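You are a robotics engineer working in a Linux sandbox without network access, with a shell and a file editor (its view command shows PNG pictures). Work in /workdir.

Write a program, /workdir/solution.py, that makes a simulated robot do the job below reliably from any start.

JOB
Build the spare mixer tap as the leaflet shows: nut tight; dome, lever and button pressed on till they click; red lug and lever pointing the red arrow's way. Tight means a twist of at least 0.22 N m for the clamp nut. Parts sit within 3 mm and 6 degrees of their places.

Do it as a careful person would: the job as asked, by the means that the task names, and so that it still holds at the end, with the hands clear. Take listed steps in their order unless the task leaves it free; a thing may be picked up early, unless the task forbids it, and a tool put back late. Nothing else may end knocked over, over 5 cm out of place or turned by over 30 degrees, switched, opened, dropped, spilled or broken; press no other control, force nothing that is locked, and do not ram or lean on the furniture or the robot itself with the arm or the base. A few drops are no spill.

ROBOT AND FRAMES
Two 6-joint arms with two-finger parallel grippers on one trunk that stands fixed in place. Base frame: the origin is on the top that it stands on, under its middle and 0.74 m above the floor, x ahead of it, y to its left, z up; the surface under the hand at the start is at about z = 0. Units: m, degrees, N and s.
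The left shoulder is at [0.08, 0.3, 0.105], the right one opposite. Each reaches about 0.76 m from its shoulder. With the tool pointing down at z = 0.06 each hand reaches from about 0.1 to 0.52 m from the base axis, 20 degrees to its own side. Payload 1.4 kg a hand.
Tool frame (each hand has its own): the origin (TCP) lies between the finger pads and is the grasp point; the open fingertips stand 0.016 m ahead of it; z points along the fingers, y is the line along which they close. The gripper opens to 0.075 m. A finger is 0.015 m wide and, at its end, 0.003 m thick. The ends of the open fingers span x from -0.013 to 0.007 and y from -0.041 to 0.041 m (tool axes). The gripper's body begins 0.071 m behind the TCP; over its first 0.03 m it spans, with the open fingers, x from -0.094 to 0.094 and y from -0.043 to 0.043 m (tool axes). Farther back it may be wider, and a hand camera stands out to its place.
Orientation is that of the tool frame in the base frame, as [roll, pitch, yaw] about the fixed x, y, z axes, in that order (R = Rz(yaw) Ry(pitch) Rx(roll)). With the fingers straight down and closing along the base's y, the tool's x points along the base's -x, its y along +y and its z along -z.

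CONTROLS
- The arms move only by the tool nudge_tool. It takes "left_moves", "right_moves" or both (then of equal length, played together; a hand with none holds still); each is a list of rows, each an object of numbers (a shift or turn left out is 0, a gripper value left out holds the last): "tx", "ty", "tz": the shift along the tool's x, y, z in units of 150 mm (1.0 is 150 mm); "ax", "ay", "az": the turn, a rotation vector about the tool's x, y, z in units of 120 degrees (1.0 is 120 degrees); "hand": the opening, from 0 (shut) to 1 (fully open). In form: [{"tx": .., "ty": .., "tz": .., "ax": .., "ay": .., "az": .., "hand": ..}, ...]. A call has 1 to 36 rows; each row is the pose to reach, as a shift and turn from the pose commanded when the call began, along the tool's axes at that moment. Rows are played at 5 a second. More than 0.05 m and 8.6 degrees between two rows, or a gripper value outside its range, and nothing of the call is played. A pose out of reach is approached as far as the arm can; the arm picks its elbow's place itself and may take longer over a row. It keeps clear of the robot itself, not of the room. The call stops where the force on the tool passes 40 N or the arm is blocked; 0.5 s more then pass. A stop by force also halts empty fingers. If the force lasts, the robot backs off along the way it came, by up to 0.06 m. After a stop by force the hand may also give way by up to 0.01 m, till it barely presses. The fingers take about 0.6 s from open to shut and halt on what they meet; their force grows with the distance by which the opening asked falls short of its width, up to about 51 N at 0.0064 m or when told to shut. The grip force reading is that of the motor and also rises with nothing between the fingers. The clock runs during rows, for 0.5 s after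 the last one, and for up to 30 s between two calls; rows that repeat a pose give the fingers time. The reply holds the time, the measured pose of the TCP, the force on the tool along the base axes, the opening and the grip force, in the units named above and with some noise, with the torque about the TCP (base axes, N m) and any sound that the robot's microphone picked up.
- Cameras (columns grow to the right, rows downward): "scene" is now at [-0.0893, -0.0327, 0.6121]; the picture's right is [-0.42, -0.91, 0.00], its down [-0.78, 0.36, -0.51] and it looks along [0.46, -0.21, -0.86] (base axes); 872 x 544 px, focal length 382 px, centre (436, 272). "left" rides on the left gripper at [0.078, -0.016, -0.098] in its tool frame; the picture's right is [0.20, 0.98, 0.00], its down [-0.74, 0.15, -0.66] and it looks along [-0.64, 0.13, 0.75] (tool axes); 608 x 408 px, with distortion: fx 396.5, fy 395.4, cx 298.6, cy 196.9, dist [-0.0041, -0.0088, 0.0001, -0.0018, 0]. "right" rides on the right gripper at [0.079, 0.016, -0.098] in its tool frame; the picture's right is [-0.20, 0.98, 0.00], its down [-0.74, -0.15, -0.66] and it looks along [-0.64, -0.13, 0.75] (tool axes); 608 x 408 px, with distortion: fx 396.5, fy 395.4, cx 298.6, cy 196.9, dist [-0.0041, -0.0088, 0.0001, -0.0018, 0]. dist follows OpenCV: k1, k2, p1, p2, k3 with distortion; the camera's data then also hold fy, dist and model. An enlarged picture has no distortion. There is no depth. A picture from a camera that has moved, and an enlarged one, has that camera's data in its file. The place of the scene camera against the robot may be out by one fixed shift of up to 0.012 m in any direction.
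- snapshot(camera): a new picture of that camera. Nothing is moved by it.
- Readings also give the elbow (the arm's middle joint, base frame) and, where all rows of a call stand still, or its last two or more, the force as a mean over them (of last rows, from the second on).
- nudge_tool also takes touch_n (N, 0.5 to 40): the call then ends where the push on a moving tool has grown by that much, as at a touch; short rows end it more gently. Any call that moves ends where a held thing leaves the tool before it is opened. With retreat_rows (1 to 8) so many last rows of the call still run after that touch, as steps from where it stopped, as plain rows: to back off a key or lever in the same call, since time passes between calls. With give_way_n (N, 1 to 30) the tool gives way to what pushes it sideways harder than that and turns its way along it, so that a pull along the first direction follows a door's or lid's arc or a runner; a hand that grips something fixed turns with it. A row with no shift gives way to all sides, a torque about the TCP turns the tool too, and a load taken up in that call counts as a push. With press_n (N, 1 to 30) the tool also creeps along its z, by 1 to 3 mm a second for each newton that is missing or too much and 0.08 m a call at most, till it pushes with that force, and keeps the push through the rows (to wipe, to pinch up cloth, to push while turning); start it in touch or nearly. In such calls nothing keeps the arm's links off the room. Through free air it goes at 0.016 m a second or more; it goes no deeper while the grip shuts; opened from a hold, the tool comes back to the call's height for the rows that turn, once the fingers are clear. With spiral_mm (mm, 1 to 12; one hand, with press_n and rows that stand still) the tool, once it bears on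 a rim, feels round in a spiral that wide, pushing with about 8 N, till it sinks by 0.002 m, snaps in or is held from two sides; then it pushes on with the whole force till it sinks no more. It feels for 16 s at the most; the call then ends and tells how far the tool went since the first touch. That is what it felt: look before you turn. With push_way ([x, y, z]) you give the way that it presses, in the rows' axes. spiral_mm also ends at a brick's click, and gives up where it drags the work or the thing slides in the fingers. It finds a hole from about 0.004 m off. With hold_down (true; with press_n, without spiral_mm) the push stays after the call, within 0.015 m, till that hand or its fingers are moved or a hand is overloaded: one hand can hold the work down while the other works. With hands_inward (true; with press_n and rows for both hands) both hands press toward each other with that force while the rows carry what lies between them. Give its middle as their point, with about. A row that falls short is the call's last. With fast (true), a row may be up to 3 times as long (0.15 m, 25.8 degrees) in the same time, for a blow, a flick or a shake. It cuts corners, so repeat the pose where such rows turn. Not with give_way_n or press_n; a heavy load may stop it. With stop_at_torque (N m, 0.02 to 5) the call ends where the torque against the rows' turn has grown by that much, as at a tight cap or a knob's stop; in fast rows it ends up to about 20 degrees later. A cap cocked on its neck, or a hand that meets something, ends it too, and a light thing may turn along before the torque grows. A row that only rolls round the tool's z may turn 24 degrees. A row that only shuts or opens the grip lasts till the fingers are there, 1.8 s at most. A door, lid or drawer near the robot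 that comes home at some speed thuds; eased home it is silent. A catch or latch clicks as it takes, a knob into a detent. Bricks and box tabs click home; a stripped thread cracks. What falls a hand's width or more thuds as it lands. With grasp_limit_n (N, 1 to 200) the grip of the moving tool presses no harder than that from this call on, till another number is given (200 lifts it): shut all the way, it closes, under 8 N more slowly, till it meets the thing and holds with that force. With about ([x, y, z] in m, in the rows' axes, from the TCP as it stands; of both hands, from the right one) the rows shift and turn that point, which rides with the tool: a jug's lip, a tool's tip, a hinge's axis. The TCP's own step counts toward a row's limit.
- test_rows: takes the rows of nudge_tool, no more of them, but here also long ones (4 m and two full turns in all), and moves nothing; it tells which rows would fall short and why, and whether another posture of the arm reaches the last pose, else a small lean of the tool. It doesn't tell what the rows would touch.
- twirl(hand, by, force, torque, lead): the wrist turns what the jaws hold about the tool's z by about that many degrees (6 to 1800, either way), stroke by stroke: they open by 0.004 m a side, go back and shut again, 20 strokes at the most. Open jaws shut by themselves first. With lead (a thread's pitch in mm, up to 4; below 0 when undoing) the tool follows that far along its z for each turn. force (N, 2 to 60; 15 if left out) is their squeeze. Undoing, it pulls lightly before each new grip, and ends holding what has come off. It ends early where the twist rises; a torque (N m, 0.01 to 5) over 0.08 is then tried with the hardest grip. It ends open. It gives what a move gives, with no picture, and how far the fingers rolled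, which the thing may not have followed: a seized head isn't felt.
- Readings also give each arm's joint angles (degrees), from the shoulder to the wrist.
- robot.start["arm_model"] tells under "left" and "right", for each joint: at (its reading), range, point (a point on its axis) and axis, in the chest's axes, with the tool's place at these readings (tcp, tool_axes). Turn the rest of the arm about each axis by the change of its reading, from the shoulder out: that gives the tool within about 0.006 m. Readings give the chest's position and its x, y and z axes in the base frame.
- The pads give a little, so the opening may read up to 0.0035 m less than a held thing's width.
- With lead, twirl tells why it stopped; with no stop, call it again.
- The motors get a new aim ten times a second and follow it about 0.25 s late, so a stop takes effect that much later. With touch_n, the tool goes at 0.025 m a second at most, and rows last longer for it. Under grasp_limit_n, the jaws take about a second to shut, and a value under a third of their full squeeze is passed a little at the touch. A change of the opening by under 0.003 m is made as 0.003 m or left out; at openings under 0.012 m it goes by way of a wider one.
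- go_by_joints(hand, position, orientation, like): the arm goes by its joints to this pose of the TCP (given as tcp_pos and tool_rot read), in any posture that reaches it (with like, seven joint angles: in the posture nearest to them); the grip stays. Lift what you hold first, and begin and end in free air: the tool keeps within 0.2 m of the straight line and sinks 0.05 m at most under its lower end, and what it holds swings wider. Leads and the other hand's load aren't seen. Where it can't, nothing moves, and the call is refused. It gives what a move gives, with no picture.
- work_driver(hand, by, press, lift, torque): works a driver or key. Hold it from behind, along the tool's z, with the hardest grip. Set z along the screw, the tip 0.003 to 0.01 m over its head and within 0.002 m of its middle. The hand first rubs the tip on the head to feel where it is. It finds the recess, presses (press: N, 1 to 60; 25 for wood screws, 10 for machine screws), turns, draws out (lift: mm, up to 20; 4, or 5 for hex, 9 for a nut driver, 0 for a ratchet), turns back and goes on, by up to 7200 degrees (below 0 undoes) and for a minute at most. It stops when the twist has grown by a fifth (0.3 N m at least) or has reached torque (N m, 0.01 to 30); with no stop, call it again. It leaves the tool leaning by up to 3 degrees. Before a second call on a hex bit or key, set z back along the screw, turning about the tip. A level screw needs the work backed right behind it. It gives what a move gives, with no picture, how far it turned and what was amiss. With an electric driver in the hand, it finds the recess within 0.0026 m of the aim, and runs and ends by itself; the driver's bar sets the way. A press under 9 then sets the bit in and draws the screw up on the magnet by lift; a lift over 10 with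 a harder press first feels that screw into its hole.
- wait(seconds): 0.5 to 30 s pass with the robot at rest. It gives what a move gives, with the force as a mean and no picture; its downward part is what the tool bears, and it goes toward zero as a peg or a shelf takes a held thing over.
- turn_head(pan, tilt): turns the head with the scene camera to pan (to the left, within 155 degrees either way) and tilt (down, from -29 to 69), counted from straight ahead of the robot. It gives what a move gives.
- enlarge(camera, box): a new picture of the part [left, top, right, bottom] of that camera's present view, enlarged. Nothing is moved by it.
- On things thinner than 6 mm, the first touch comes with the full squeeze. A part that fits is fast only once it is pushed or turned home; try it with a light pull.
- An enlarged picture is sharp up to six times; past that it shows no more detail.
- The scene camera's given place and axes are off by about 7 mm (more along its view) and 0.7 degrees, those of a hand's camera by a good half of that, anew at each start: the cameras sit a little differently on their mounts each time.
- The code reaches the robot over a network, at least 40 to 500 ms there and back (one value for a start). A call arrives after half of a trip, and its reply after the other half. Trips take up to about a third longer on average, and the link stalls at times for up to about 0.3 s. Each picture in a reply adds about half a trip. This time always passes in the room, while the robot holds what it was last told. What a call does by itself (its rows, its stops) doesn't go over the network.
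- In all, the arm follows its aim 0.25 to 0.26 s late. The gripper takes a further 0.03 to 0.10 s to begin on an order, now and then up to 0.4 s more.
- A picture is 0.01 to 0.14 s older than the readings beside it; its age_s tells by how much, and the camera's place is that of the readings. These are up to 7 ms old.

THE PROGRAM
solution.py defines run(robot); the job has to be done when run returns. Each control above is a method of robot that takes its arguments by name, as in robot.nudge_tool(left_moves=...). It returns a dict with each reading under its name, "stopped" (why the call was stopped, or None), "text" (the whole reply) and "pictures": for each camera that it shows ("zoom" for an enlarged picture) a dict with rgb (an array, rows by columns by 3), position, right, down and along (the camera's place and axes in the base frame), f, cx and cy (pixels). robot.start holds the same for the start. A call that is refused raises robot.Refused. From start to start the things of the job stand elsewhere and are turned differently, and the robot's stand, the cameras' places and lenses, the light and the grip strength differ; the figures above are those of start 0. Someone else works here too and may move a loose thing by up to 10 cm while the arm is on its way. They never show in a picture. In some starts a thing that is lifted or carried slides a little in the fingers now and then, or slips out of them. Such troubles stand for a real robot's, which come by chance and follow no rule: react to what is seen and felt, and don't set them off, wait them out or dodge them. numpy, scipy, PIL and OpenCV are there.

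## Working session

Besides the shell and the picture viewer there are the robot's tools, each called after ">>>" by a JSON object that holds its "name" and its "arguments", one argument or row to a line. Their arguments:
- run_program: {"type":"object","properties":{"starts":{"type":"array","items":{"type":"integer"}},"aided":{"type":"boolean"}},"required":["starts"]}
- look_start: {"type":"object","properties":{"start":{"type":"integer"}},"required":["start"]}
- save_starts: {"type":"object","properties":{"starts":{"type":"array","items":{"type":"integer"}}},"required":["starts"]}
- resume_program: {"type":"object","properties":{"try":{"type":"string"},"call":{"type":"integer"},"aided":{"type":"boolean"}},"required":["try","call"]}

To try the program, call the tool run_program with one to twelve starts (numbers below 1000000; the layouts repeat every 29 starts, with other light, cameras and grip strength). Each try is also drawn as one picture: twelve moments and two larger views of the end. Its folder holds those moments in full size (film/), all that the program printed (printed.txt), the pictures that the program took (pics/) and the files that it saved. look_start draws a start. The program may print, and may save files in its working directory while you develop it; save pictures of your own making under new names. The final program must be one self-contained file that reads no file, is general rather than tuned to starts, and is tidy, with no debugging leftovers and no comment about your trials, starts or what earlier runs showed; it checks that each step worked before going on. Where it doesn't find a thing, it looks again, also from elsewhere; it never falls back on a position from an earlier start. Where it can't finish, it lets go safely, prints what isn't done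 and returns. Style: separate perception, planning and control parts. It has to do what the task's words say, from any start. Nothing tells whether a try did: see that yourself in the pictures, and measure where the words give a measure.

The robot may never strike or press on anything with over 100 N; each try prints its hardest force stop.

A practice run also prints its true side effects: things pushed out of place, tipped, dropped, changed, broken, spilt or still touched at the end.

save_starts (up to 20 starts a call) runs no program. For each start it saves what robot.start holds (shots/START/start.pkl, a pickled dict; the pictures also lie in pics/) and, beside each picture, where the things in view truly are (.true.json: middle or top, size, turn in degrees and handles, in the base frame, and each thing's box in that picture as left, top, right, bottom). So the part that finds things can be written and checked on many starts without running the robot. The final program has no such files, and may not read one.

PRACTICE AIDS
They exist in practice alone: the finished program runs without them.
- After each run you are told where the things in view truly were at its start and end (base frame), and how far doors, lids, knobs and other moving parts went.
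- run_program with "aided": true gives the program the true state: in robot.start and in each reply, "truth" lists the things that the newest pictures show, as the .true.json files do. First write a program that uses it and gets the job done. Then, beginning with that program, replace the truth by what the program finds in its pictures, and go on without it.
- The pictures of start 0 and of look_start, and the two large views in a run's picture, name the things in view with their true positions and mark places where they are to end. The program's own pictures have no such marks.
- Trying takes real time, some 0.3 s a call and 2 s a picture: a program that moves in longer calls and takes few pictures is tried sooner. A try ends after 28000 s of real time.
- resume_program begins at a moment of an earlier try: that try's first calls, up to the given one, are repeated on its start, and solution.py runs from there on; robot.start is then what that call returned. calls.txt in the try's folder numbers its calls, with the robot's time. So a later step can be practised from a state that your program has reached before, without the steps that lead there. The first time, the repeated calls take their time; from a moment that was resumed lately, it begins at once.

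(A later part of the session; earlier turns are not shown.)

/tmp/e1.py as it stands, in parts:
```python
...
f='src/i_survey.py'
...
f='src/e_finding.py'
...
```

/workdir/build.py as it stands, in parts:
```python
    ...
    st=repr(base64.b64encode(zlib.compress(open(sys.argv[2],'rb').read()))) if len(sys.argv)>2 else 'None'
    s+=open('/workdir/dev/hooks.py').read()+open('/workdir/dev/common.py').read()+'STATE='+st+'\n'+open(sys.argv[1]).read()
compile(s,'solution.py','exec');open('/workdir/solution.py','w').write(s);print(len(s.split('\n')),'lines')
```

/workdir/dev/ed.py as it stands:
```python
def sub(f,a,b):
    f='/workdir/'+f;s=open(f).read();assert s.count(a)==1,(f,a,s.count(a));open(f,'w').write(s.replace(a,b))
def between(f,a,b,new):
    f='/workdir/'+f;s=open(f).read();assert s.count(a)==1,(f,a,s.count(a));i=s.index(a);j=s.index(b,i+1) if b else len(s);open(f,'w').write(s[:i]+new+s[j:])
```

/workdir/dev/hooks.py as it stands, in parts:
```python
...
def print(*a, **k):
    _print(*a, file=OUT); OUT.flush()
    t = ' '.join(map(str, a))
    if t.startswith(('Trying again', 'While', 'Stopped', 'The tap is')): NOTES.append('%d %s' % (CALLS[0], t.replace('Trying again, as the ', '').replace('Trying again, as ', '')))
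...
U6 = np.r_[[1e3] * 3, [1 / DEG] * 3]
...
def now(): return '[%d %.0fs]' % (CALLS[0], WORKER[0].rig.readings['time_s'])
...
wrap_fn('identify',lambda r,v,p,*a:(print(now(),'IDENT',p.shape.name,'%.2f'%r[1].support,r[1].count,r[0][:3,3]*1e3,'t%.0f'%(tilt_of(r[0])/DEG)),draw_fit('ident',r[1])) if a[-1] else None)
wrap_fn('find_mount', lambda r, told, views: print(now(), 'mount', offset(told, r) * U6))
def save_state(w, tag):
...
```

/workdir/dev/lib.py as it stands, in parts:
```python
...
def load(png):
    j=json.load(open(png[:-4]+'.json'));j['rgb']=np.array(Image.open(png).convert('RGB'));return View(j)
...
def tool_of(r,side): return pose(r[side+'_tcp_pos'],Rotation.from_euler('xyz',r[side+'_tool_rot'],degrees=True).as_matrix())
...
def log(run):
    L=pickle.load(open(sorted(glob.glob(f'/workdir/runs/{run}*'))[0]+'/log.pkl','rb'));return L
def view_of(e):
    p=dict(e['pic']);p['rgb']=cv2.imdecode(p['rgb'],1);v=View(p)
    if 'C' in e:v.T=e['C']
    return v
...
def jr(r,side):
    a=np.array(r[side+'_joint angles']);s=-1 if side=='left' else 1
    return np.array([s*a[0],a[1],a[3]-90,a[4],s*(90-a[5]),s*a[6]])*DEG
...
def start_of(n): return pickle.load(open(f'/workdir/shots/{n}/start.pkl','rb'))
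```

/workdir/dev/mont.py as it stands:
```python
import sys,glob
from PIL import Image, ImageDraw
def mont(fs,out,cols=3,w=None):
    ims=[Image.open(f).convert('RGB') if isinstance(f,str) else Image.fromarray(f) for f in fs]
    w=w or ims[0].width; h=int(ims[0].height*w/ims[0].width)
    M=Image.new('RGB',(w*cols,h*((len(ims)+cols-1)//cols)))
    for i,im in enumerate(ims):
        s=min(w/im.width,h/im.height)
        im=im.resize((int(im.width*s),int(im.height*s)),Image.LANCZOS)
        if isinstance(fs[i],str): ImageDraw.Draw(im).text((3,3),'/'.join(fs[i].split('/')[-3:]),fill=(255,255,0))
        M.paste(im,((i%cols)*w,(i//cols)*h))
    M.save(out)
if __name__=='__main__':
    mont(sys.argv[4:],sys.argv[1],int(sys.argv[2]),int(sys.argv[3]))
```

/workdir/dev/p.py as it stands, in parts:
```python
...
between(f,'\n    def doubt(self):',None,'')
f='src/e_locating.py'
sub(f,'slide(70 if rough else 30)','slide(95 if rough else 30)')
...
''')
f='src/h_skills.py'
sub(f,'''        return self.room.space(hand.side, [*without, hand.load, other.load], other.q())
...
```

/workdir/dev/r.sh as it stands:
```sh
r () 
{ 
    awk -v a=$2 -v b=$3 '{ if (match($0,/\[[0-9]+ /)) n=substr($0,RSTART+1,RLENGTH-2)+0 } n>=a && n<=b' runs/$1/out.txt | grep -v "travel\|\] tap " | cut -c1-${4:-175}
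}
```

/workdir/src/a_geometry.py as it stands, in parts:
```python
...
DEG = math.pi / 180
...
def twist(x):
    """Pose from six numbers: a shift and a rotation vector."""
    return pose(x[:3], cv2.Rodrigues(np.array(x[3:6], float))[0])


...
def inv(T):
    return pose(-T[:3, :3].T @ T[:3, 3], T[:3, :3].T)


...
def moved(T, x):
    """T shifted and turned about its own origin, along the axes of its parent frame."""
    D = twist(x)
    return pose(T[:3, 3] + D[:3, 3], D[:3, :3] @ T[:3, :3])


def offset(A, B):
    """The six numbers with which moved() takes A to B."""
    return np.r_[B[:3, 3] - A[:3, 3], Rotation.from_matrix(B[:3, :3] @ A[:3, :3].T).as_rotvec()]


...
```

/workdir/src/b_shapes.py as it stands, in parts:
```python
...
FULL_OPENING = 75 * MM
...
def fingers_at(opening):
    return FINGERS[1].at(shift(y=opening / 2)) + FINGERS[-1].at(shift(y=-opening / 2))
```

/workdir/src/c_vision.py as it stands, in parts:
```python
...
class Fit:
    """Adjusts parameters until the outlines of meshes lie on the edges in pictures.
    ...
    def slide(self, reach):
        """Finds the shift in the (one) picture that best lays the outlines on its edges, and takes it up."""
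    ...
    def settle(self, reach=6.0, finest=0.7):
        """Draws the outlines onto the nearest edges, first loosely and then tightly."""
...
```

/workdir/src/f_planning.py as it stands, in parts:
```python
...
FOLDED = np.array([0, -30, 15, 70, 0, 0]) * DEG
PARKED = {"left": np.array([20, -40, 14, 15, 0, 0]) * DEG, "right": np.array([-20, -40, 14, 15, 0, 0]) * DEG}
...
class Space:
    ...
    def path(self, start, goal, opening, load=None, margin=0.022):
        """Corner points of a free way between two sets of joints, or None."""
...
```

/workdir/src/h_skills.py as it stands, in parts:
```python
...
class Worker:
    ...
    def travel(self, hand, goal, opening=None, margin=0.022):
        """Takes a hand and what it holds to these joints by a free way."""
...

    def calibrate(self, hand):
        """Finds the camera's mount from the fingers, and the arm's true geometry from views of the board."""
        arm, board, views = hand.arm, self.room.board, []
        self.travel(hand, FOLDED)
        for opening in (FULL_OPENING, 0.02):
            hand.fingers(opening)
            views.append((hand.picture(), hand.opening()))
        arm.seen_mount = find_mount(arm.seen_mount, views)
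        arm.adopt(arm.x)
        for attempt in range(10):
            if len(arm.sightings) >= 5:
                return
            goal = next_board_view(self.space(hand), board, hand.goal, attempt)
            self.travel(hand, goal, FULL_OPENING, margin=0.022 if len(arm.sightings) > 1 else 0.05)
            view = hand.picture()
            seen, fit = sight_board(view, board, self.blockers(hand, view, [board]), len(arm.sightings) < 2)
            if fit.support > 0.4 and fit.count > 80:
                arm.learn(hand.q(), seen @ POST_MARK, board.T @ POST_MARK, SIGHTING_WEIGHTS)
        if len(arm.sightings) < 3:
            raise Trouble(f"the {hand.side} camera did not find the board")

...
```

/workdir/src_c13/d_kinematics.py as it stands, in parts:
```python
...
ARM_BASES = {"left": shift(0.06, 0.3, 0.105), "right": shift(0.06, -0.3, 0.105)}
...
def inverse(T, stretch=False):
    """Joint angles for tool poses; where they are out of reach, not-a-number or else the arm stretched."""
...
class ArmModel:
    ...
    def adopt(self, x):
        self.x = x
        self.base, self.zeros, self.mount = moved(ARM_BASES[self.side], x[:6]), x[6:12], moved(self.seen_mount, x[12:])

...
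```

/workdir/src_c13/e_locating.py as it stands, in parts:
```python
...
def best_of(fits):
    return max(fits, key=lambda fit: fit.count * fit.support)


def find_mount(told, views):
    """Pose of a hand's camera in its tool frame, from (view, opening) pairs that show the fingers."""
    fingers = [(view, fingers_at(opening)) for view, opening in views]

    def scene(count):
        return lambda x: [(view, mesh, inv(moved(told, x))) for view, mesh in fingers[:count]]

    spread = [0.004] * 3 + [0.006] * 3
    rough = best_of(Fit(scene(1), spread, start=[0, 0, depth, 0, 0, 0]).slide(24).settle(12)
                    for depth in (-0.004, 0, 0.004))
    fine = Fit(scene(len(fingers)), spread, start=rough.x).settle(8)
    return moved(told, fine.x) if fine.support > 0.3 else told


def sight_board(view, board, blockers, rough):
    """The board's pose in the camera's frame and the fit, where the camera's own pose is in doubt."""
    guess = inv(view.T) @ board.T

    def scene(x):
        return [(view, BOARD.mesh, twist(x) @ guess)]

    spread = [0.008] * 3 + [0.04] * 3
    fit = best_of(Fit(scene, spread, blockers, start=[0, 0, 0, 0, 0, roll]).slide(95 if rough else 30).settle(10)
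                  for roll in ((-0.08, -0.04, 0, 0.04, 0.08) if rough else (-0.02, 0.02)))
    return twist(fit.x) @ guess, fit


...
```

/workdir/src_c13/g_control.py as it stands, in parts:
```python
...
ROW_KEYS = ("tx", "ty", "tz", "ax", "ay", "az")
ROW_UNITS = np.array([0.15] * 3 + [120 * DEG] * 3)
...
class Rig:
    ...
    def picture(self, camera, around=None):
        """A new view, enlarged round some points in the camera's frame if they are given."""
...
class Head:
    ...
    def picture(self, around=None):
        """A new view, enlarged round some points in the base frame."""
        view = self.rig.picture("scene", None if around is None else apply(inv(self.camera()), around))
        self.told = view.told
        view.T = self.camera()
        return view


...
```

```bash
cd /workdir; python - <<'E'
import sys; sys.path.insert(0,'dev')
from ed import *
between('src/e_locating.py','def find_mount','def sight_board','''def find_mount(told, views):
    """Pose of a hand's camera in its tool frame, from (view, opening) pairs that show the fingers; and the fit."""
    fingers = [(view, fingers_at(opening)) for view, opening in views]

    def scene(count):
        return lambda x: [(view, mesh, inv(moved(told, x))) for view, mesh in fingers[:count]]

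    spread = [0.005] * 3 + [0.006] * 3
    rough = [Fit(scene(1), spread, start=np.r_[depth * told[:3, 2], 0, 0, 0]).slide(45).settle(12)
             for depth in np.arange(-4, 5) * 0.005]
    fit = best_of(Fit(scene(len(fingers)), spread, start=first.x).settle(8) for first in rough)
    return moved(told, fit.x), fit


''')
sub('src/h_skills.py','''    def calibrate(self, hand):
        """Finds the camera's mount from the fingers, and the arm's true geometry from views of the board."""
        arm, board, views = hand.arm, self.room.board, []
        self.travel(hand, FOLDED)
        for opening in (FULL_OPENING, 0.02):
            hand.fingers(opening)
            views.append((hand.picture(), hand.opening()))
        arm.seen_mount = find_mount(arm.seen_mount, views)
        arm.adopt(arm.x)
''','''    def measure_mount(self, hand):
        """Where the camera truly sits on the hand, as the fingers show against one background or another."""
        found = []
        for q in (FOLDED, PARKED[hand.side], FOLDED + (0, 0, 0, 0, 0, 1.0)):
            self.travel(hand, q)
            views = []
            for opening in (FULL_OPENING, 0.02):
                hand.fingers(opening)
                views.append((hand.picture(), hand.opening()))
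            found.append(find_mount(hand.arm.seen_mount, views))
            if found[-1][1].support > 0.48:
                break
        return max(found, key=lambda pair: pair[1].support)[0]

    def calibrate(self, hand):
        """Finds the camera's mount, and the arm's true geometry from views of the board."""
        arm, board = hand.arm, self.room.board
        arm.seen_mount = self.measure_mount(hand)
        arm.adopt(arm.x)
''')
sub('dev/hooks.py',"print(now(), 'mount', offset(told, r) * U6)","print(now(), 'mount %.2f' % r[1].support, offset(told, r[0]) * U6)")
E
cat dev/ed.py; grep -n "^FOLDED\|^PARKED" -A2 src/*.py; cd dev; cat > mo3.py <<'E'
from lib import *
data=pickle.load(open('mounts.pkl','rb'));S=[];X=[]
for key,es in data:
    views=[(view_of(e),e['opening']) for e in es];told=es[0]['mount']
    t=time.time();m,f=find_mount(told,views);S.append(f.support);X.append(np.r_[told[:3,:3].T@f.x[:3],f.x[3:]]*U6)
print(np.sort(S)[:8],np.mean(X,0),np.std(X,0),np.abs(X).max(0),time.time()-t)
E
python mo3.py; cd ..; . dev/r.sh; r 029_start90 335 375 260
```

```text
def sub(f,a,b):
    f='/workdir/'+f;s=open(f).read();assert s.count(a)==1,(f,a,s.count(a));open(f,'w').write(s.replace(a,b))
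def between(f,a,b,new):
    f='/workdir/'+f;s=open(f).read();assert s.count(a)==1,(f,a,s.count(a));i=s.index(a);j=s.index(b,i+1) if b else len(s);open(f,'w').write(s[:i]+new+s[j:])
src/f_planning.py:14:FOLDED = np.array([0, -30, 15, 70, 0, 0]) * DEG
src/f_planning.py:15:PARKED = {"left": np.array([20, -40, 14, 15, 0, 0]) * DEG, "right": np.array([-20, -40, 14, 15, 0, 0]) * DEG}
src/f_planning.py-16-FINGERTIP_BALLS = np.r_[(BALL_FINGER != 0) & (HAND_BALLS[:, 2] > -0.01), np.zeros(len(LINK_BALLS), bool)]
src/f_planning.py-17-
[0.5264 0.5455 0.5488 0.5504 0.5537 0.559  0.5615 0.5618] [-0.4885  0.8111  2.0927  0.0341  0.2489 -0.0032] [2.6566 2.4937 4.6324 0.2753 0.1558 0.2854] [ 8.3025  8.0286 12.9257  0.6866  0.6348  0.6409] 0.328096866607666
[336 565s] front clamp nut 0.91 334 [ 250.6  -265.08    2.93] -0 0 [-0.4  -2.94  2.75 -0.35  0.05 -0.  ]
   [337 567s] settled miss [ 0.05  0.71 -0.09  0.36  0.04 -0.06] F [-0.7 -0.3  0.3] M [0.   0.05 0.01] op 59.2 0.1
   [340 570s] settled miss [-1.22  0.32 -1.64 -0.27  0.35 -0.03] F [ 0.4 -0.8 -0.5] M [ 0.03 -0.01 -0.02] op 59.2 0.1
   [341 572s] fingers miss [-0.53  0.02 -0.2  -0.25  0.02  0.03] F [-0.2 -0.3  0.1] M [-0.02 -0.05  0.03] op 43.4 30.6
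   [344 580s] fingers miss [-0.55 -0.38 -1.26 -0.18  0.29 -0.16] F [-0.4 -0.6  0.3] M [0.01 0.03 0.03] op 75.0 0.1
   truth clamp nut [0.387, -0.104, 0.009] -161.0 0 [0.0, 0.018]
Trying again, as DROP clam.
[349 586s] front board 0.95 304 [307.25 147.11  -0.3 ] -172 0 [ 0.21  0.12 -0.3   0.03 -0.09  0.01]
   forget clamp nut [306.41 146.55 174.23]
[350 586s] ontap clamp nut 0.24 79 [  0.02   0.17 120.54   1.39   0.48 169.84]
   truth clamp nut [0.387, -0.104, 0.009] -161.0 0 [0.0, 0.018]
[352 586s] front clamp nut 0.93 329 [375.79 -90.66   7.42] 0 0 [-8.21  0.34  7.42 -0.08  0.01  0.  ]
[352 586s] IDENT clamp nut 0.93 329 [381.56 -91.69  -0.08] t0
[354 586s] front clamp nut 0.93 329 [375.94 -90.72   7.21] 0 0 [-5.62  0.97  7.28 -0.14  0.01  0.  ]
[354 586s] IDENT clamp nut 0.93 329 [381.32 -91.67   0.21] t0
== survey [354 586s] lack [] 394 44
== [355 586s] clamp nut [381.32 -91.67   0.21] right 0.4  None
  [356 596.3] stopped in row 18 (right hand): the arm was blocked; the commanded pose is now the measured one stops so far: 1 | stopped in row 18 (right hand): the arm was blocked; the commanded pose is now the measured one
Trying again, as the right arm was stopped: stopped in row 18 (right hand): the arm was blocked; the commanded pose is now the measured one.
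  [357 597.2] None stops so far: 1
  [358 598.5] None right hand out of reach, approached as far as the arm can: row 3 (row 3: joint 3, 4 at its end (1 is at the shoulder); short by 0.028 m and 5.0 degrees) | stops so far: 1
While clearing up, the right arm was stopped: out of reach.
  [359 599.4] None stops so far: 1
  [360 600.3] None right hand out of reach, approached as far as the arm can: row 1 (row 1: joint 3, 4 at its end (1 is at the shoulder); short by 0.01 m and 2.0 degrees) | stops so far: 1
While clearing up, the right arm was stopped: out of reach.
  [361 601.2] None stops so far: 1
  [362 602.3] None right hand out of reach, approached as far as the arm can: row 2 (row 2: joint 3, 4 at its end (1 is at the shoulder); short by 0.038 m and 6.0 degrees) | stops so far: 1
While clearing up, the right arm was stopped: out of reach.
  [363 603.2] None stops so far: 1
  [364 604.1] None right hand out of reach, approached as far as the arm can: row 1 (row 1: joint 3, 4 at its end (1 is at the shoulder); short by 0.006 m and 1.0 degrees) | stops so far: 1
While clearing up, the right arm was stopped: out of reach.
[366 604s] front board 0.94 305 [307.28 147.12  -0.32] -172 0 [ 0.23  0.14 -0.32  0.05 -0.09  0.01]
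[368 604s] front clamp nut 0.91 322 [376.21 -90.75   6.88] 0 0 [-5.11  0.92  6.67 -0.12 -0.04  0.  ]
[368 604s] IDENT clamp nut 0.92 324 [381.37 -91.68   0.15] t0
== survey [368 604s] lack [] 483 36
== [369 604s] clamp nut [381.37 -91.68   0.15] left 1.5  None
  [370 608.3] None right hand out of reach, approached as far as the arm can: row 2 (row 2: joint 3 at its end (1 is at the shoulder); short by 0.029 m and 5.0 degrees) | stops so far: 1
Trying again, as the right arm was stopped: out of reach.
  [371 609.2] None stops so far: 1
  [372 610.3] None right hand out of reach, approached as far as the arm can: row 2 (row 2: joint 3 at its end (1 is at the shoulder); short by 0.035 m and 5.0 degrees) | stops so far: 1
While clearing up, the right arm was stopped: out of reach.
  [373 611.2] None stops so far: 1
  [374 612.6] None right hand out of reach, approached as far as the arm can: row 2 (row 2: joint 3 at its end (1 is at the shoulder); short by 0.019 m and 3.0 degrees) | stops so far: 1
While clearing up, the right arm was stopped: out of reach.
  [375 613.5] None stops so far: 1
```

```bash
cd /workdir/dev; cat > t1.py <<'E'
from lib import *
np.set_printoptions(precision=1)
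L=log('029_start90');E={e['n']:e for e in L}
for n in (347,355,356,357,358,359,360,362,364,370):
    e=E[n];r=e['r'];print(n,e['name'],r['right_joint angles'],inverse(inv(ARM_BASES['right'])@tool_of(r,'right'),True)/DEG,r['right_tcp_pos'],r['right_force'],r['right_elbow'])
e=E[356];aim=tool_of(E[355]['r'],'right')
P=np.array([aim@twist(np.array([r[k] for k in ROW_KEYS])*ROW_UNITS) for r in e['args']['right_moves']])
print(np.c_[inverse(inv(ARM_BASES['right'])@P,True)/DEG,P[:,:3,3]*1e3])
print(e['r']['text'][:200]); print(E[356]['r']['left_joint angles'])
E
python t1.py; sed -n 1,215p ../src/f_planning.py
```

```text
347 nudge_tool [-18.4, 12.7, 0.0, 0.9, 88.8, 90.7, 0.1] [-18.5  -0.  -63.1  75.5  -0.6   0.1] [0.3462, -0.3974, 0.5201] [0.2, 0.0, -0.8] [0.1337, -0.3249, 0.3628]


# ======================================================================================
# PLANNING: the room and the free paths through it
# ======================================================================================

FAR = 0.05
TRUNK_FOOT = disc(58, 0, 70)
ROBOT_SOLIDS = [TRUNK_FOOT, rod((0, 50), (-130, 560), 30), disc(110, 520, 700, x=-110)]
ARM_FOOT = [disc(55, -105, 40), block(-38, 38, -102, 102, -105, -95)]
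BARRED = [TRUNK_FOOT, rod((-15, 50), (-170, 560), 39)] + [
    solid for base in ARM_BASES.values() for solid in placed([block(-37, 37, -112, 112, -105, -42)], base)]
SCENE_EYE = np.array([-0.09, -0.02, 0.61])
FOLDED = np.array([0, -30, 15, 70, 0, 0]) * DEG
PARKED = {"left": np.array([20, -40, 14, 15, 0, 0]) * DEG, "right": np.array([-20, -40, 14, 15, 0, 0]) * DEG}
FINGERTIP_BALLS = np.r_[(BALL_FINGER != 0) & (HAND_BALLS[:, 2] > -0.01), np.zeros(len(LINK_BALLS), bool)]


def other_side(side):
    return "left" if side == "right" else "right"


def distance(solids, points, radii=0.0):
    """Gap between each ball and the nearest solid, FAR at the most."""
    flat = points.reshape(-1, 3).astype(np.float32)
    reach = FAR + np.max(radii)
    gaps = np.full(len(flat), reach, np.float32)
    if not len(flat):
        return gaps.reshape(points.shape[:-1])
    columns, low, high = flat.T.copy(), flat.min(0), flat.max(0)
    for T, half, rounding in solids:
        middle, size = T[:3, 3], np.abs(T[:3, :3]) @ half + reach
        if (middle + size < low).any() or (middle - size > high).any():
            continue
        near = np.flatnonzero(np.abs(columns[2] - middle[2]) < size[2])
        for axis in (1, 0):
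            near = near[np.abs(columns[axis, near] - middle[axis]) < size[axis]]
        x, y, z = (np.abs((flat[near] - middle) @ T[:3, :3]) - (half - (rounding, rounding, 0))).T
        side = np.hypot(np.maximum(x, 0), np.maximum(y, 0)) + np.minimum(np.maximum(x, y), 0) - rounding
        gap = np.hypot(np.maximum(side, 0), np.maximum(z, 0)) + np.minimum(np.maximum(side, z), 0)
        gaps[near] = np.minimum(gaps[near], gap)
    return np.minimum(gaps.reshape(points.shape[:-1]) - radii, FAR)


def barred_gaps(side, q, opening):
    """Gap of each ball to where the robot's controller, which goes by its readings, does not let it come: near
    the trunk, the arms' feet and the arm's own upper link."""
    (T, points, _), centres, hand = forward(q), ball_centres(q, opening), slice(len(HAND_BALLS))
    centres[..., CAMERA_BALLS, :] = carried(T, np.array([(75, 19 if side == "right" else -19, -133)]) * MM)
    gaps = distance(BARRED, apply(ARM_BASES[side], centres), BALL_RADII)
    way, reach = np.diff(points[..., :2, :], axis=-2) / UPPER_ARM, centres[..., hand, :] - points[..., :1, :]
    aside = reach - way * np.clip((reach * way).sum(-1, keepdims=True), 0, UPPER_ARM)
    gaps[..., hand] = np.minimum(gaps[..., hand], np.linalg.norm(aside, axis=-1) - BALL_RADII[hand] - 0.05)
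    return gaps


class Thing:
    """A shape at a pose; fitted once it is part of the tap, lost when it has been missed there."""

    def __init__(self, shape, T, fitted=False):
        self.shape, self.T, self.fitted, self.lost = shape, T, fitted, False

    def solids(self):
        return placed(self.shape.solids, self.T)

    def middle(self):
        return apply(self.T, self.shape.middle)


class Room:
    """What is known to stand on the table, the mat's borders and what lies beyond them, and the arms."""

    def __init__(self):
        self.things, self.walls, self.arms = [], [], {}
        self.board = self.mat = None

    def set_mat(self, borders):
        """A wall stands along the mat's far side, and other people's things lie beyond its ends."""
        self.mat, widths = borders, -borders[:, 2] - np.roll(borders[:, 2], 2)
        far = np.argmin(widths + 0.01 * borders[:, 2])
        self.walls = [solid for k, room, height in ((far, 0, 900), ((far + 1) % 4, 150, 180), (far - 1, 150, 180))
                      for solid in placed([block(room, room + 300, -1200, 1200, 0, height)],
                                          turn_z(math.atan2(borders[k, 1], borders[k, 0])) @ shift(x=-borders[k, 2]))]

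    def mat_cells(self):
        """Points all over the mat that are within reach and not under a thing."""
        cells = lattice(np.arange(-0.1, 0.8, 0.025), np.arange(-0.9, 0.9, 0.025), 0.006)
        reach = np.min([np.linalg.norm(cells - arm.base[:3, 3], axis=1) for arm in self.arms.values()], axis=0)
        return cells[(cells[:, :2] @ self.mat[:, :2].T + self.mat[:, 2] < -0.02).all(1) & (reach < 0.66)
                     & (distance(self.solids() + self.arm_feet(), cells) > 0.008)]

    def arm_feet(self):
        return [solid for arm in self.arms.values() for solid in placed(ARM_FOOT, arm.base)]

    def all(self, shape, fitted=False):
        return [thing for thing in self.things if thing.shape is shape and thing.fitted == fitted]

    def solids(self, without=(), fitted=True):
        return ROBOT_SOLIDS + self.walls + [solid for thing in self.things if thing not in without
                                            and (fitted or not thing.fitted) for solid in thing.solids()]

    def supports(self, but=None):
        """The flat solids on which a part may lie."""
        counts = {BOARD: 1, STAND: 1, REST: 3, GASKET: 1, PLATE: 1}
        return [solid for thing in self.things if thing is not but for solid in thing.solids()[:counts.get(thing.shape, 0)]]

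    def arm_solids(self, side, q):
        chosen = np.r_[0, np.flatnonzero(BALL_FINGER < 0)[0], np.flatnonzero(BALL_RADII > 0.02)]
        balls = zip(self.arms[side].balls(q, FULL_OPENING)[chosen], np.maximum(BALL_RADII[chosen], 0.04))
        return [(pose(centre), np.full(3, r), r) for centre, r in balls] + placed(ARM_FOOT, self.arms[side].base)

    def space(self, side, without=(), other=None):
        """The free space of one arm, with the other one parked or at the given joints."""
        idle = other_side(side)
        others = self.arm_solids(idle, PARKED[idle] if other is None else other)
        return Space(self.arms[side], self.solids(without) + others, self.solids(without, fitted=False) + others)

    def tap_mesh(self, without=()):
        """The board with all that is fitted on it, in the board's frame."""
        return sum((thing.shape.mesh.at(inv(self.board.T) @ thing.T) for thing in self.things
                    if thing.fitted and thing is not self.board and thing not in without), BOARD.mesh)

    def seat(self, thing, height):
        """Notes a part as fitted at that height on the tap; the spout hangs a little in its bearing."""
        yaw = yaw_of(inv(self.board.T) @ thing.T) if thing.shape is SPOUT else 0.0
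        thing.T = self.board.T @ shift(z=height) @ turn_z(yaw) @ turn_y(1.1 * DEG * (thing.shape is SPOUT))
        thing.fitted = True

    def move_board(self, T):
        change = T @ inv(self.board.T)
        for thing in self.things:
            if thing.fitted:
                thing.T = change @ thing.T

    def on_tap(self, T):
        return norm(T[:2, 3] - self.board.T[:2, 3]) < 0.012 and T[2, 3] > 0.03 and tilt_of(T) < 25 * DEG

    def lift(self, thing):
        """How far a thing has to be raised straight up before it is free."""
        if self.on_tap(thing.T):
            top = max(other.T[2, 3] + other.shape.top for other in self.things
                      if other.fitted and other.shape is not SPOUT)
            return max(0.01, top + 0.008 - thing.T[2, 3])
        return 0.08 if thing.shape is SPOUT and tilt_of(thing.T) < 8 * DEG else 0.025


def apart(a, b):
    """Lengths of the moves from each of some sets of joints to each of some others."""
    return np.linalg.norm((np.array(a)[:, None] - np.array(b)) * (1.3, 1.3, 1, 0.7, 0.7, 0.5), axis=2)


def passable(a, b, free):
    q = np.linspace(a, b, 3 + int(np.abs(a - b).max() / 0.02))
    return free(q).all()


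def grow_together(start, goal, free):
    """Grows a tree of free moves from each end till they meet; gives the way through them, or None."""
    chance, trees, count = np.random.default_rng(0), ([[start]], [[goal]]), 24
    for round_ in range(50):
        own, other = trees[round_ % 2], trees[1 - round_ % 2]
        tips = np.array([chain[-1] for chain in own])
        share = np.clip(chance.uniform(-0.5, 1.5, (count, 1)), 0, 1)
        aims = np.where(chance.random((count, 1)) < 0.6, start + share * (goal - start), chance.choice(tips, count))
        aims += min(0.6, 0.2 + 0.03 * round_) * (chance.normal(size=(count, 6)) * (0.6, 1, 1, 0.8, 0.5, 0.7)
                                                 - (0, 0.6, 0.2, 0.2, 0, 0))
        nearest = apart(aims, tips).argmin(1)
        steps = aims - tips[nearest]
        steps /= np.maximum(1, np.abs(steps).max(1, keepdims=True) / 0.4)
        ways = tips[nearest, None] + np.linspace(0.05, 1, 20)[:, None] * steps[:, None]
        passed = np.cumprod(free(ways.reshape(-1, 6)).reshape(count, -1), axis=1).sum(1)
        grown = [own[k] + [way[n - 1 if n == len(way) else 2 * n // 3]] for k, way, n in zip(nearest, ways, passed) if n > 3]
        own += grown
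        if grown:
            lengths = apart([chain[-1] for chain in grown], [chain[-1] for chain in other])
            for k in chance.permutation(len(grown))[:6]:
                way = grown[k] + other[lengths[k].argmin()][::-1]
                if passable(grown[k][-1], way[len(grown[k])], free):
                    return way[::-1] if round_ % 2 else way
    return None


def shortened(corners, free):
    """The same way with its detours cut off."""
    for _ in range(3):
        if len(corners) == 2:
            break
        points = [a + share * (b - a) for a, b in zip(corners, corners[1:]) for share in (0, 0.5)] + [corners[-1]]
        corners, k = [points[0]], 0
        while k < len(points) - 1:
            k = next((n for n in range(len(points) - 1, k + 2 - k % 2, -1) if passable(points[k], points[n], free)),
                     k + 2 - k % 2)
            corners.append(points[k])
    return corners


class Space:
    """Collision tests for one arm."""

    def __init__(self, arm, solids, loose):
        self.arm, self.loose = arm, loose
        self.solids = solids + placed([block(-38, 38, -102, 102, -105, -98)], arm.base)
        self.column = placed([disc(46, -105, 50)], arm.base)

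    def gaps(self, q, opening):
        """Gap of each ball of hand and links to the room, the table and the robot itself."""
        centres, hand = self.arm.balls(q, opening), slice(len(HAND_BALLS))
        gaps = np.min([distance(self.solids, centres, BALL_RADII), centres[..., 2] - BALL_RADII,
                       barred_gaps(self.arm.side, q, opening)], axis=0)
        gaps[..., hand] = np.minimum(gaps[..., hand], distance(self.column, centres[..., hand, :], BALL_RADII[hand]))
        return gaps

    def load_gap(self, T, shape, solids=None):
        """Least gap of a shape at these poses."""
        return distance((self.solids if solids is None else solids) + self.column, carried(T, shape.skin)).min(-1)Traceback (most recent call last):
  File "/workdir/dev/t1.py", line 5, in <module>
    e=E[n];r=e['r'];print(n,e['name'],r['right_joint angles'],inverse(inv(ARM_BASES['right'])@tool_of(r,'right'),True)/DEG,r['right_tcp_pos'],r['right_force'],r['right_elbow'])
                                      ~^^^^^^^^^^^^^^^^^^^^^^
KeyError: 'right_joint angles'
```

```bash
cd /workdir/dev; cat > t1.py <<'E'
from lib import *
np.set_printoptions(precision=1)
L=log('029_start90');E={e['n']:e for e in L}
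for n in (343,344,345,346,347,356,357,358,359,360,362,364,370):
    e=E[n];r=e['r']
    if 'right_joint angles' in r: print(n,e['name'],'right_moves' in e['args'],jr(r,'right')/DEG,inverse(inv(ARM_BASES['right'])@tool_of(r,'right'),True)/DEG,r['right_tcp_pos'],r['right_force'])
e=E[356];aim=tool_of(E[347]['r'],'right')
P=np.array([aim@twist(np.array([r[k] for k in ROW_KEYS])*ROW_UNITS) for r in e['args']['right_moves']])
print(np.c_[inverse(inv(ARM_BASES['right'])@P,True)/DEG,P[:,:3,3]*1e3])
print(e['r']['text'][:200]); print(E[356]['r']['left_joint angles'])
E
python t1.py; sed -n 215,275p ../src/f_planning.py
```

```text
343 nudge_tool True [ 59.2  48.6 -70.3  83.4  -0.9   3.8] [ 59.2  49.1 -71.5  84.1  -1.    3.8] [0.3155, 0.1283, 0.194] [1.7, 1.5, 0.0]
344 nudge_tool True [ 59.1  48.7 -70.4  83.4  -0.9   3.8] [ 59.1  48.9 -70.9  83.7  -0.9   3.7] [0.3156, 0.1282, 0.1932] [-0.4, -0.6, 0.3]
346 nudge_tool True [ 59.2  49.4 -72.1  84.4  -1.    3.7] [ 59.2  49.2 -71.5  84.1  -1.    3.8] [0.3154, 0.128, 0.1937] [0.1, 0.0, 0.6]
347 nudge_tool True [-18.4  12.7 -89.1  88.8  -0.7   0.1] [-18.5  -0.  -63.1  75.5  -0.6   0.1] [0.3462, -0.3974, 0.5201] [0.2, 0.0, -0.8]
356 nudge_tool True [ 20.4  58.4 -80.2  85.1  -0.1   2.8] [ 20.4  53.8 -70.8  80.3  -0.1   2.9] [0.5454, -0.1175, 0.1556] [1.6, 1.0, 1.7]
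357 nudge_tool True [ 20.4  58.4 -78.8  85.1  -0.1   2.8] [ 20.4  56.3 -74.4  82.9  -0.1   2.8] [0.5435, -0.1184, 0.1486] [1.4, 0.9, 1.4]
358 nudge_tool True [ 15.6  56.6 -81.9  86.5  -0.2   2.3] [ 15.6  51.1 -70.7  80.8  -0.1   2.2] [0.5541, -0.161, 0.1773] [4.9, 1.3, 2.2]
359 nudge_tool True [ 15.4  56.3 -81.8  86.5  -0.1   2.2] [ 15.5  51.8 -72.5  81.8  -0.1   2.2] [0.5543, -0.1619, 0.1793] [4.5, 2.1, 3.7]
360 nudge_tool True [ 14.9  53.7 -80.5  85.8  -0.1   2.2] [ 14.9  50.4 -73.8  82.4  -0.1   2.2] [0.5529, -0.1672, 0.1972] [1.6, 0.6, 1.7]
362 nudge_tool True [ 13.5  53.5 -82.2  86.6   0.    2.2] [ 13.5  47.8 -70.6  80.7  -0.    2.2] [0.5541, -0.1792, 0.2058] [3.4, 1.2, 1.1]
364 nudge_tool True [ 12.7  51.7 -81.6  86.    0.    2.3] [ 12.7  46.1 -70.2  80.1  -0.1   2.3] [0.5545, -0.187, 0.2193] [2.9, 1.1, 1.0]
370 nudge_tool True [ 10.7  50.1 -82.8  86.1   0.    2.1] [ 10.7  43.9 -70.3  79.7  -0.1   2.2] [0.5552, -0.2052, 0.2385] [5.4, 1.9, 4.5]
[[ -18.6  -11.3  -42.1   63.2   -1.     2.6  340.  -395.5  511.7]
 [ -18.   -23.5  -20.1   49.9   -1.9    6.8  331.  -388.5  489.5]
 [ -14.1  -22.7  -16.    49.9   -1.7    8.4  350.3 -371.6  459.2]
 [  -9.9  -21.9  -12.1   49.8   -1.6   10.   366.6 -350.6  429.6]
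 [  -5.7  -20.8   -8.6   49.7   -1.3   11.5  379.6 -326.7  400.7]
 [  -1.3  -19.6   -5.4   49.6   -0.9   13.   389.  -300.3  372.5]
 [   3.1  -18.2   -2.5   49.5   -0.4   14.5  394.5 -272.   345.1]
 [   7.6  -16.6    0.2   49.5    0.2   15.9  396.  -242.4  318.6]
 [  12.2  -14.9    2.5   49.5    0.9   17.2  393.5 -212.1  293. ]
 [  16.8  -13.     4.6   49.6    1.7   18.5  387.  -181.5  268.5]
 [  21.5  -11.     6.4   49.7    2.7   19.7  376.3 -151.3  244.9]
 [  26.2   -8.8    7.9   49.9    3.7   20.8  361.7 -121.9  222.5]
 [  31.    -6.5    9.2   50.2    4.9   21.8  343.3  -94.   201. ]
 [  35.9   -4.    10.2   50.6    6.2   22.6  321.1  -68.1  180.6]
 [  40.4   -1.7   10.9   51.1    7.4   23.3  298.1  -46.9  163.2]
 [  43.4   -0.2   11.3   51.6    8.2   23.6  281.3  -34.1  152.1]
 [  44.9    0.6   11.5   51.8    8.7   23.7  272.5  -28.2  146.7]
 [  44.9    0.6   11.5   51.8    8.7   23.7  272.5  -28.2  146.7]]
time_s: 596.3
left_tcp_pos: [0.3301, 0.3988, 0.47]
left_tool_rot: [-0.1, 78.9, 19.9]
left_force: [-0.1, -0.1, -0.1]
left_moment: [-0.04, -0.01, -0.02]
left_opening: 0.022
left_gripper_force: 0.1
left_
[-20.2, -40.4, 0.0, 104.5, 14.8, 89.7, 0.1]
        return distance((self.solids if solids is None else solids) + self.column, carried(T, shape.skin)).min(-1)

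    def crowding(self, q, opening):
        """Cost of standing at these joints: nothing in free air, infinite in collision."""
        gaps = self.gaps(q, opening)
        cost = (np.clip(1 - gaps / np.where(FINGERTIP_BALLS, 0.005, 0.014), 0, 1) ** 2 *
                np.where(FINGERTIP_BALLS, 0.25, 1.5)).sum(-1)
        return np.where((gaps > np.where(FINGERTIP_BALLS, -0.0012, 0.002)).all(-1), cost, np.inf)

    def sight_gap(self, q, point, eye=SCENE_EYE):
        """How near the arm, save for its fingertips, comes to the line from an eye to a point."""
        centres, way = self.arm.balls(q, 0.03)[..., ~FINGERTIP_BALLS, :] - point, unit(eye - point)[..., None, :]
        along = np.maximum((centres * way).sum(-1, keepdims=True), 0)
        return (np.linalg.norm(centres - along * way, axis=-1) - BALL_RADII[~FINGERTIP_BALLS]).min(-1)

    def clearance(self, q, opening, load):
        gap = self.gaps(q, opening).min(-1)
        if load is not None:
            shape, held = load
            T = self.arm.tool(q) @ held
            gap = np.minimum(gap, np.minimum(self.load_gap(T, shape), carried(T, shape.skin)[..., 2].min(-1)))
        return gap

    def path(self, start, goal, opening, load=None, margin=0.022):
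        """Corner points of a free way between two sets of joints, or None."""
        ends = np.array([start, goal])
        end_gaps, end_points = self.clearance(ends, opening, load), self.arm.tool(ends)[:, :3, 3]
        least = min(0, self.arm.margin(ends).min()) - 1e-6

        def free(q):
            away = np.linalg.norm(self.arm.tool(q)[:, None, :3, 3] - end_points, axis=2)
            needed = np.minimum(margin, (0.7 * np.maximum(end_gaps, 0) + np.minimum(end_gaps, 0) + 0.2 * away).min(1))
            return (self.clearance(q, opening, load) >= needed - 0.0005) & (self.arm.margin(q) >= least)

        corners = [start, goal] if passable(start, goal, free) else grow_together(start, goal, free)
        if corners is None:
            return self.path(start, goal, opening, load, margin / 2) if margin > 0.008 else None
        return shortened(corners, free)

    def posture_cost(self, stations, least=2 * DEG):
        """Cost of tool poses that follow each other: stations are (stack of poses, openings or None)."""
        joints = [self.arm.joints(T) for T, _ in stations]
        margin = np.min([self.arm.margin(q) for q in joints], axis=0)
        cost = np.where(margin > least, 3 * np.clip(1 - margin / (10 * DEG), 0, 1) ** 2, np.inf)
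        cost += 0.3 * np.nan_to_num(joints[0][..., 5] / 2) ** 2
        for q, (_, opening) in zip(joints, stations):
            if opening is not None:
                alive = np.isfinite(cost)
                cost[alive] += self.crowding(q[alive], np.broadcast_to(opening, cost.shape)[alive]) / 2
        return cost


def viewpoints(space, mark, near, far, margin, seed, leans=(-0.3, 0.8)):
    """Sets of joints, in free air, at which the hand's camera sees a point from a distance in that range."""
    arm, chance, count = space.arm, np.random.default_rng(seed), 6000
    toward = mark - arm.base[:3, 3]
    R = (turns(2, math.atan2(toward[1], toward[0]) + chance.uniform(-1.3, 1.3, count))
         @ turns(1, -chance.uniform(*leans, count)) @ np.diag([-1.0, 1, -1]) @ turns(2, chance.normal(0, 0.3, count)))
    rays = unit(np.c_[chance.uniform(-0.3, 0.3, count), chance.uniform(-0.35, 0.0, count), np.ones(count)])
    T = np.tile(np.eye(4), (count, 1, 1))
    T[:, :3, :3] = R
```

```bash
cd /workdir/dev; cat > t1.py <<'E'
from lib import *
for d in sorted(glob.glob('/workdir/runs/02[2349]_start*')):
    try:L=pickle.load(open(d+'/log.pkl','rb'))
    except Exception: continue
    m=[(jr(e['r'],s)[2]/DEG,e['n'],s) for e in L for s in('left','right') if s+'_joint angles' in e['r']]
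    if min(m)[0]<-60:print(d[-12:],'%.1f %d %s'%min(m))
print(start_of(0)['arm_model']['right'])
E
python t1.py; cat ../src/j_job.py
```

```text
/022_start43 -61.8 45 right
/022_start44 -60.6 138 right
/022_start53 -64.4 213 right
/022_start56 -69.1 143 right
/022_start57 -60.7 155 right
/024_start72 -61.4 173 right
/024_start73 -63.1 161 right
/024_start76 -67.8 497 right
/024_start81 -62.3 196 right
/024_start85 -70.2 389 left
/024_start86 -63.9 236 right
/024_start87 -64.1 434 left
029_start100 -60.4 586 right
/029_start88 -66.3 187 right
/029_start90 -89.1 347 right
/029_start93 -69.0 153 right
/029_start97 -65.5 163 right
{'at': [0.38, 26.58, 0.0, 73.41, 81.54, 89.69, 0.27], 'range': [[-148.0, 173.0], [-88.0, 118.0], [0.0, 0.0], [2.0, 175.0], [-88.0, 88.0], [2.0, 178.0], [-118.0, 118.0]], 'point': [[0.06, -0.3, -0.0409], [0.08, -0.2998, 0.0], [0.08, -0.2998, 0.0], [0.1981, -0.2991, 0.2361], [0.4498, -0.2974, 0.2528], [0.4873, -0.2972, 0.1777], [0.4469, -0.2973, 0.1435]], 'axis': [[0.0, 0.0, 1.0], [-0.0066, 1.0, 0.0], [0.0, 0.0, 0.0], [-0.0066, 1.0, 0.0], [-0.0066, 1.0, 0.0], [-0.9996, -0.0066, 0.0266], [-0.0266, 0.0053, -0.9996]], 'slides': [False, False, False, False, False, False, False], 'tcp': [0.3994, -0.2966, 0.0137], 'tool_axes': [[-0.9996, -0.0019, 0.0266], [-0.0018, 1.0, 0.0054], [-0.0266, 0.0053, -0.9996]]}


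# ======================================================================================
# THE JOB: the leaflet's steps in their order, each checked and tried again where it failed
# ======================================================================================

ATTEMPTS = 12


class Job:
    def __init__(self, robot):
        self.worker = Worker(robot)
        self.room, self.hands, self.surveyor = self.worker.room, self.worker.hands, Surveyor(self.worker)
        self.steps, self.done = leaflet_steps(), 0
        self.spout_step = next(step for step in self.steps if step.shape is SPOUT)

    def persist(self, action, *arguments):
        """Tries an action till it works, clearing up after each mishap."""
        for _ in range(3):
            try:
                return action(*arguments)
            except Trouble as trouble:
                self.recover(trouble)
        return action(*arguments)

    def holder(self):
        return next((hand for hand in self.hands.values() if hand.load is not None), None)

    def free_hands(self, keep=False):
        """Parks the hands, and sets down what they hold unless it is to be kept."""
        for _ in range(4):
            try:
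                for hand in self.hands.values():
                    if np.abs(hand.goal - PARKED[hand.side]).max() > 3 * DEG:
                        self.worker.withdraw(hand)
                if self.holder() and not keep:
                    self.worker.park(but=self.holder())
                    self.put_down(self.holder())
                return self.worker.park()
            except Trouble as trouble:
                print(f"While clearing up, {trouble}.")

    def recover(self, trouble, step=None, keep=False):
        """Frees the hands after a mishap and looks round again, at need also with the hands' cameras."""
        print(f"Trying again, as {trouble}.")
        self.free_hands(keep)
        try:
            self.surveyor.survey(step)
            if step and not self.room.all(step.shape):
                self.surveyor.search_by_hand([step.shape])
        except Trouble as more:
            print(f"While looking round, {more}.")
            self.free_hands(keep)

    def put_down(self, hand):
        step = next(step for step in self.steps if step.shape is hand.load.shape)
        self.worker.set_down(hand, plan_put_down(self.room, self.worker.space(hand), hand.load, step,
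                                                 inv(hand.held), hand.opening()))

    def prepare(self):
        self.worker.unfold()
        self.persist(self.surveyor.survey)
        for hand in self.hands.values():
            self.persist(self.worker.calibrate, hand)
            self.persist(self.worker.park)
        self.persist(self.surveyor.search_by_hand, [step.shape for step in self.steps])

    def fetch(self, step, fines):
        """Gets a part of this step into a hand, and by way of the mat if need be, so that it can go home."""
        for _ in range(5):
            under_spout = apply(self.room.board.T, (0.13, 0, 0))
            plans = [(plan_carry(self.room, thing, step, fines), thing) for thing in self.room.all(step.shape)]
            if not plans:
                raise Missing(f"the {step.shape.name} was not found")
            carry, thing = min(plans, key=lambda plan: plan[0].cost - 99 * self.room.on_tap(plan[1].T)
                               - 5 * (norm(plan[1].T[:3, 3] - under_spout) < 0.13))
            if not np.isfinite(carry.cost):
                thing.lost = True
                raise Trouble(f"the {step.shape.name} cannot be taken where it lies")
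            hand = self.hands[carry.side]
            self.worker.park(but=hand)
            try:
                if not self.worker.take(hand, thing, carry, step.squeeze):
                    continue
            except Trouble as trouble:
                fines.append((carry.side, carry.grip, 1.0 if isinstance(trouble, Missing) else 4.0))
                raise
            if carry.spot is None:
                fines.append((carry.side, carry.grip, 0.7))
                return self.worker.hand_over(hand, step, fines) if carry.handed else hand
            self.worker.set_down(hand, carry.spot)
            self.worker.park()
            self.surveyor.survey(step)
        raise Trouble(f"no grasp brings the {step.shape.name} home")

    def seated(self, thing, step):
        """Whether the part shows on the tap at its height, level and turned the right way."""
        self.worker.park()
        if not self.surveyor.inspect(thing, step):
            return False
        T = inv(self.room.board.T) @ thing.T
        turned = np.abs(wrap(step.yaws - yaw_of(T))).min() if step.keyed else 0.0
        slack = 0.0045 if step.crown or step.shape is NUT else 0.0025
        return T[2, 3] < step.home + slack and tilt_of(T) < 5 * DEG and turned < 5 * DEG

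    def mount(self, step):
        """Brings one part home on the tap; returns it."""
        fines, searches = [], 0
        for attempt in range(ATTEMPTS):
            try:
                for thing in self.surveyor.lying():
                    if attempt and thing.shape is step.shape and self.room.on_tap(thing.T) and self.seated(thing, step):
                        return thing
                if not self.holder():
                    self.make_way()
                    self.surveyor.remember(step)
                hand = self.holder() or self.fetch(step, fines)
                thing, clicks = hand.load, self.worker.rig.clicks
                home = self.worker.slide_on(hand, step, self.worker.hover(hand, step, step.snug or attempt > 1))
                if step.crown:
                    self.worker.press(hand, home[:3, 3], clicks)
                self.worker.let_go(hand)
                if self.seated(thing, step):
                    return thing
                raise Trouble(f"the {step.shape.name} does not sit right")
            except Trouble as trouble:
                self.recover(trouble, step, keep=attempt % 2 == 0 and not isinstance(trouble, Awkward))
                searches = 0 if self.room.all(step.shape) else searches + 1
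                if searches == 3:
                    raise Missing(f"the {step.shape.name} was not found")
        raise Trouble(f"the {step.shape.name} could not be fitted")

    def make_way(self):
        """Swivels the spout aside where it hinders the next step."""
        later = self.steps[self.done:]
        for spout in self.room.all(SPOUT, fitted=True):
            now = yaw_of(inv(self.room.board.T) @ spout.T)
            if later[0] is self.steps[self.steps.index(self.spout_step) + 1] or hindrance(self.room, spout, now, later[:1]) > 5:
                self.point_spout(best_spout_yaw(self.room, spout, later))

    def point_spout(self, yaw):
        """Swivels the spout till it shows pointing along that yaw from the arrow."""
        spout, aim, arrived = self.room.all(SPOUT, fitted=True)[0], yaw, False
        for attempt in range(7):
            self.worker.park()
            if not self.surveyor.inspect(spout, self.spout_step):
                raise Missing("the spout does not show on the tap")
            self.room.seat(spout, self.spout_step.home)
            miss = wrap(yaw_of(inv(self.room.board.T) @ spout.T) - yaw)
            if abs(miss) < (12 if yaw or self.done < len(self.steps) else 1.2 + 0.5 * attempt) * DEG:
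                return
            aim -= arrived * np.clip(miss, -4 * DEG, 4 * DEG)
            arrived = self.worker.swivel(spout, self.spout_step, aim)
        raise Trouble("the spout does not point the right way")

    def screw_down(self, nut, step, height):
        """Tightens the nut that was put on at that height."""
        self.worker.tighten(nut, step)
        self.worker.park()
        if self.surveyor.inspect(nut, step) and nut.T[2, 3] > max(height, step.home) - 0.002:
            raise Trouble("the nut has not gone down")
        self.room.seat(nut, step.home - THREAD_RUN)

    def click_home(self, thing, step):
        if not self.worker.press_on_top(thing, step):
            raise Trouble(f"the {step.shape.name} did not click")

    def build(self):
        for step in self.steps[self.done:]:
            clicks = self.worker.rig.clicks
            thing = self.mount(step)
            height = thing.T[2, 3]
            self.room.seat(thing, step.home)
            if step.shape is NUT:
                self.persist(self.screw_down, thing, step, height)
            if step.crown and self.worker.rig.clicks == clicks:
                self.persist(self.click_home, thing, step)
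            self.done += 1
        self.persist(self.point_spout, 0.0)

    def give_up(self, trouble):
        """Lets go safely and tells what is left to do."""
        self.free_hands()
        left = [step.shape.name for step in self.steps[self.done:]] or ["the spout's direction"]
        print(f"Stopped, as {trouble}. Not done: {', '.join(left)}.")


def run(robot):
    job = Job(robot)
    try:
        job.prepare()
        job.build()
        print("The tap is built.")
    except Trouble as trouble:
        job.give_up(trouble)
```

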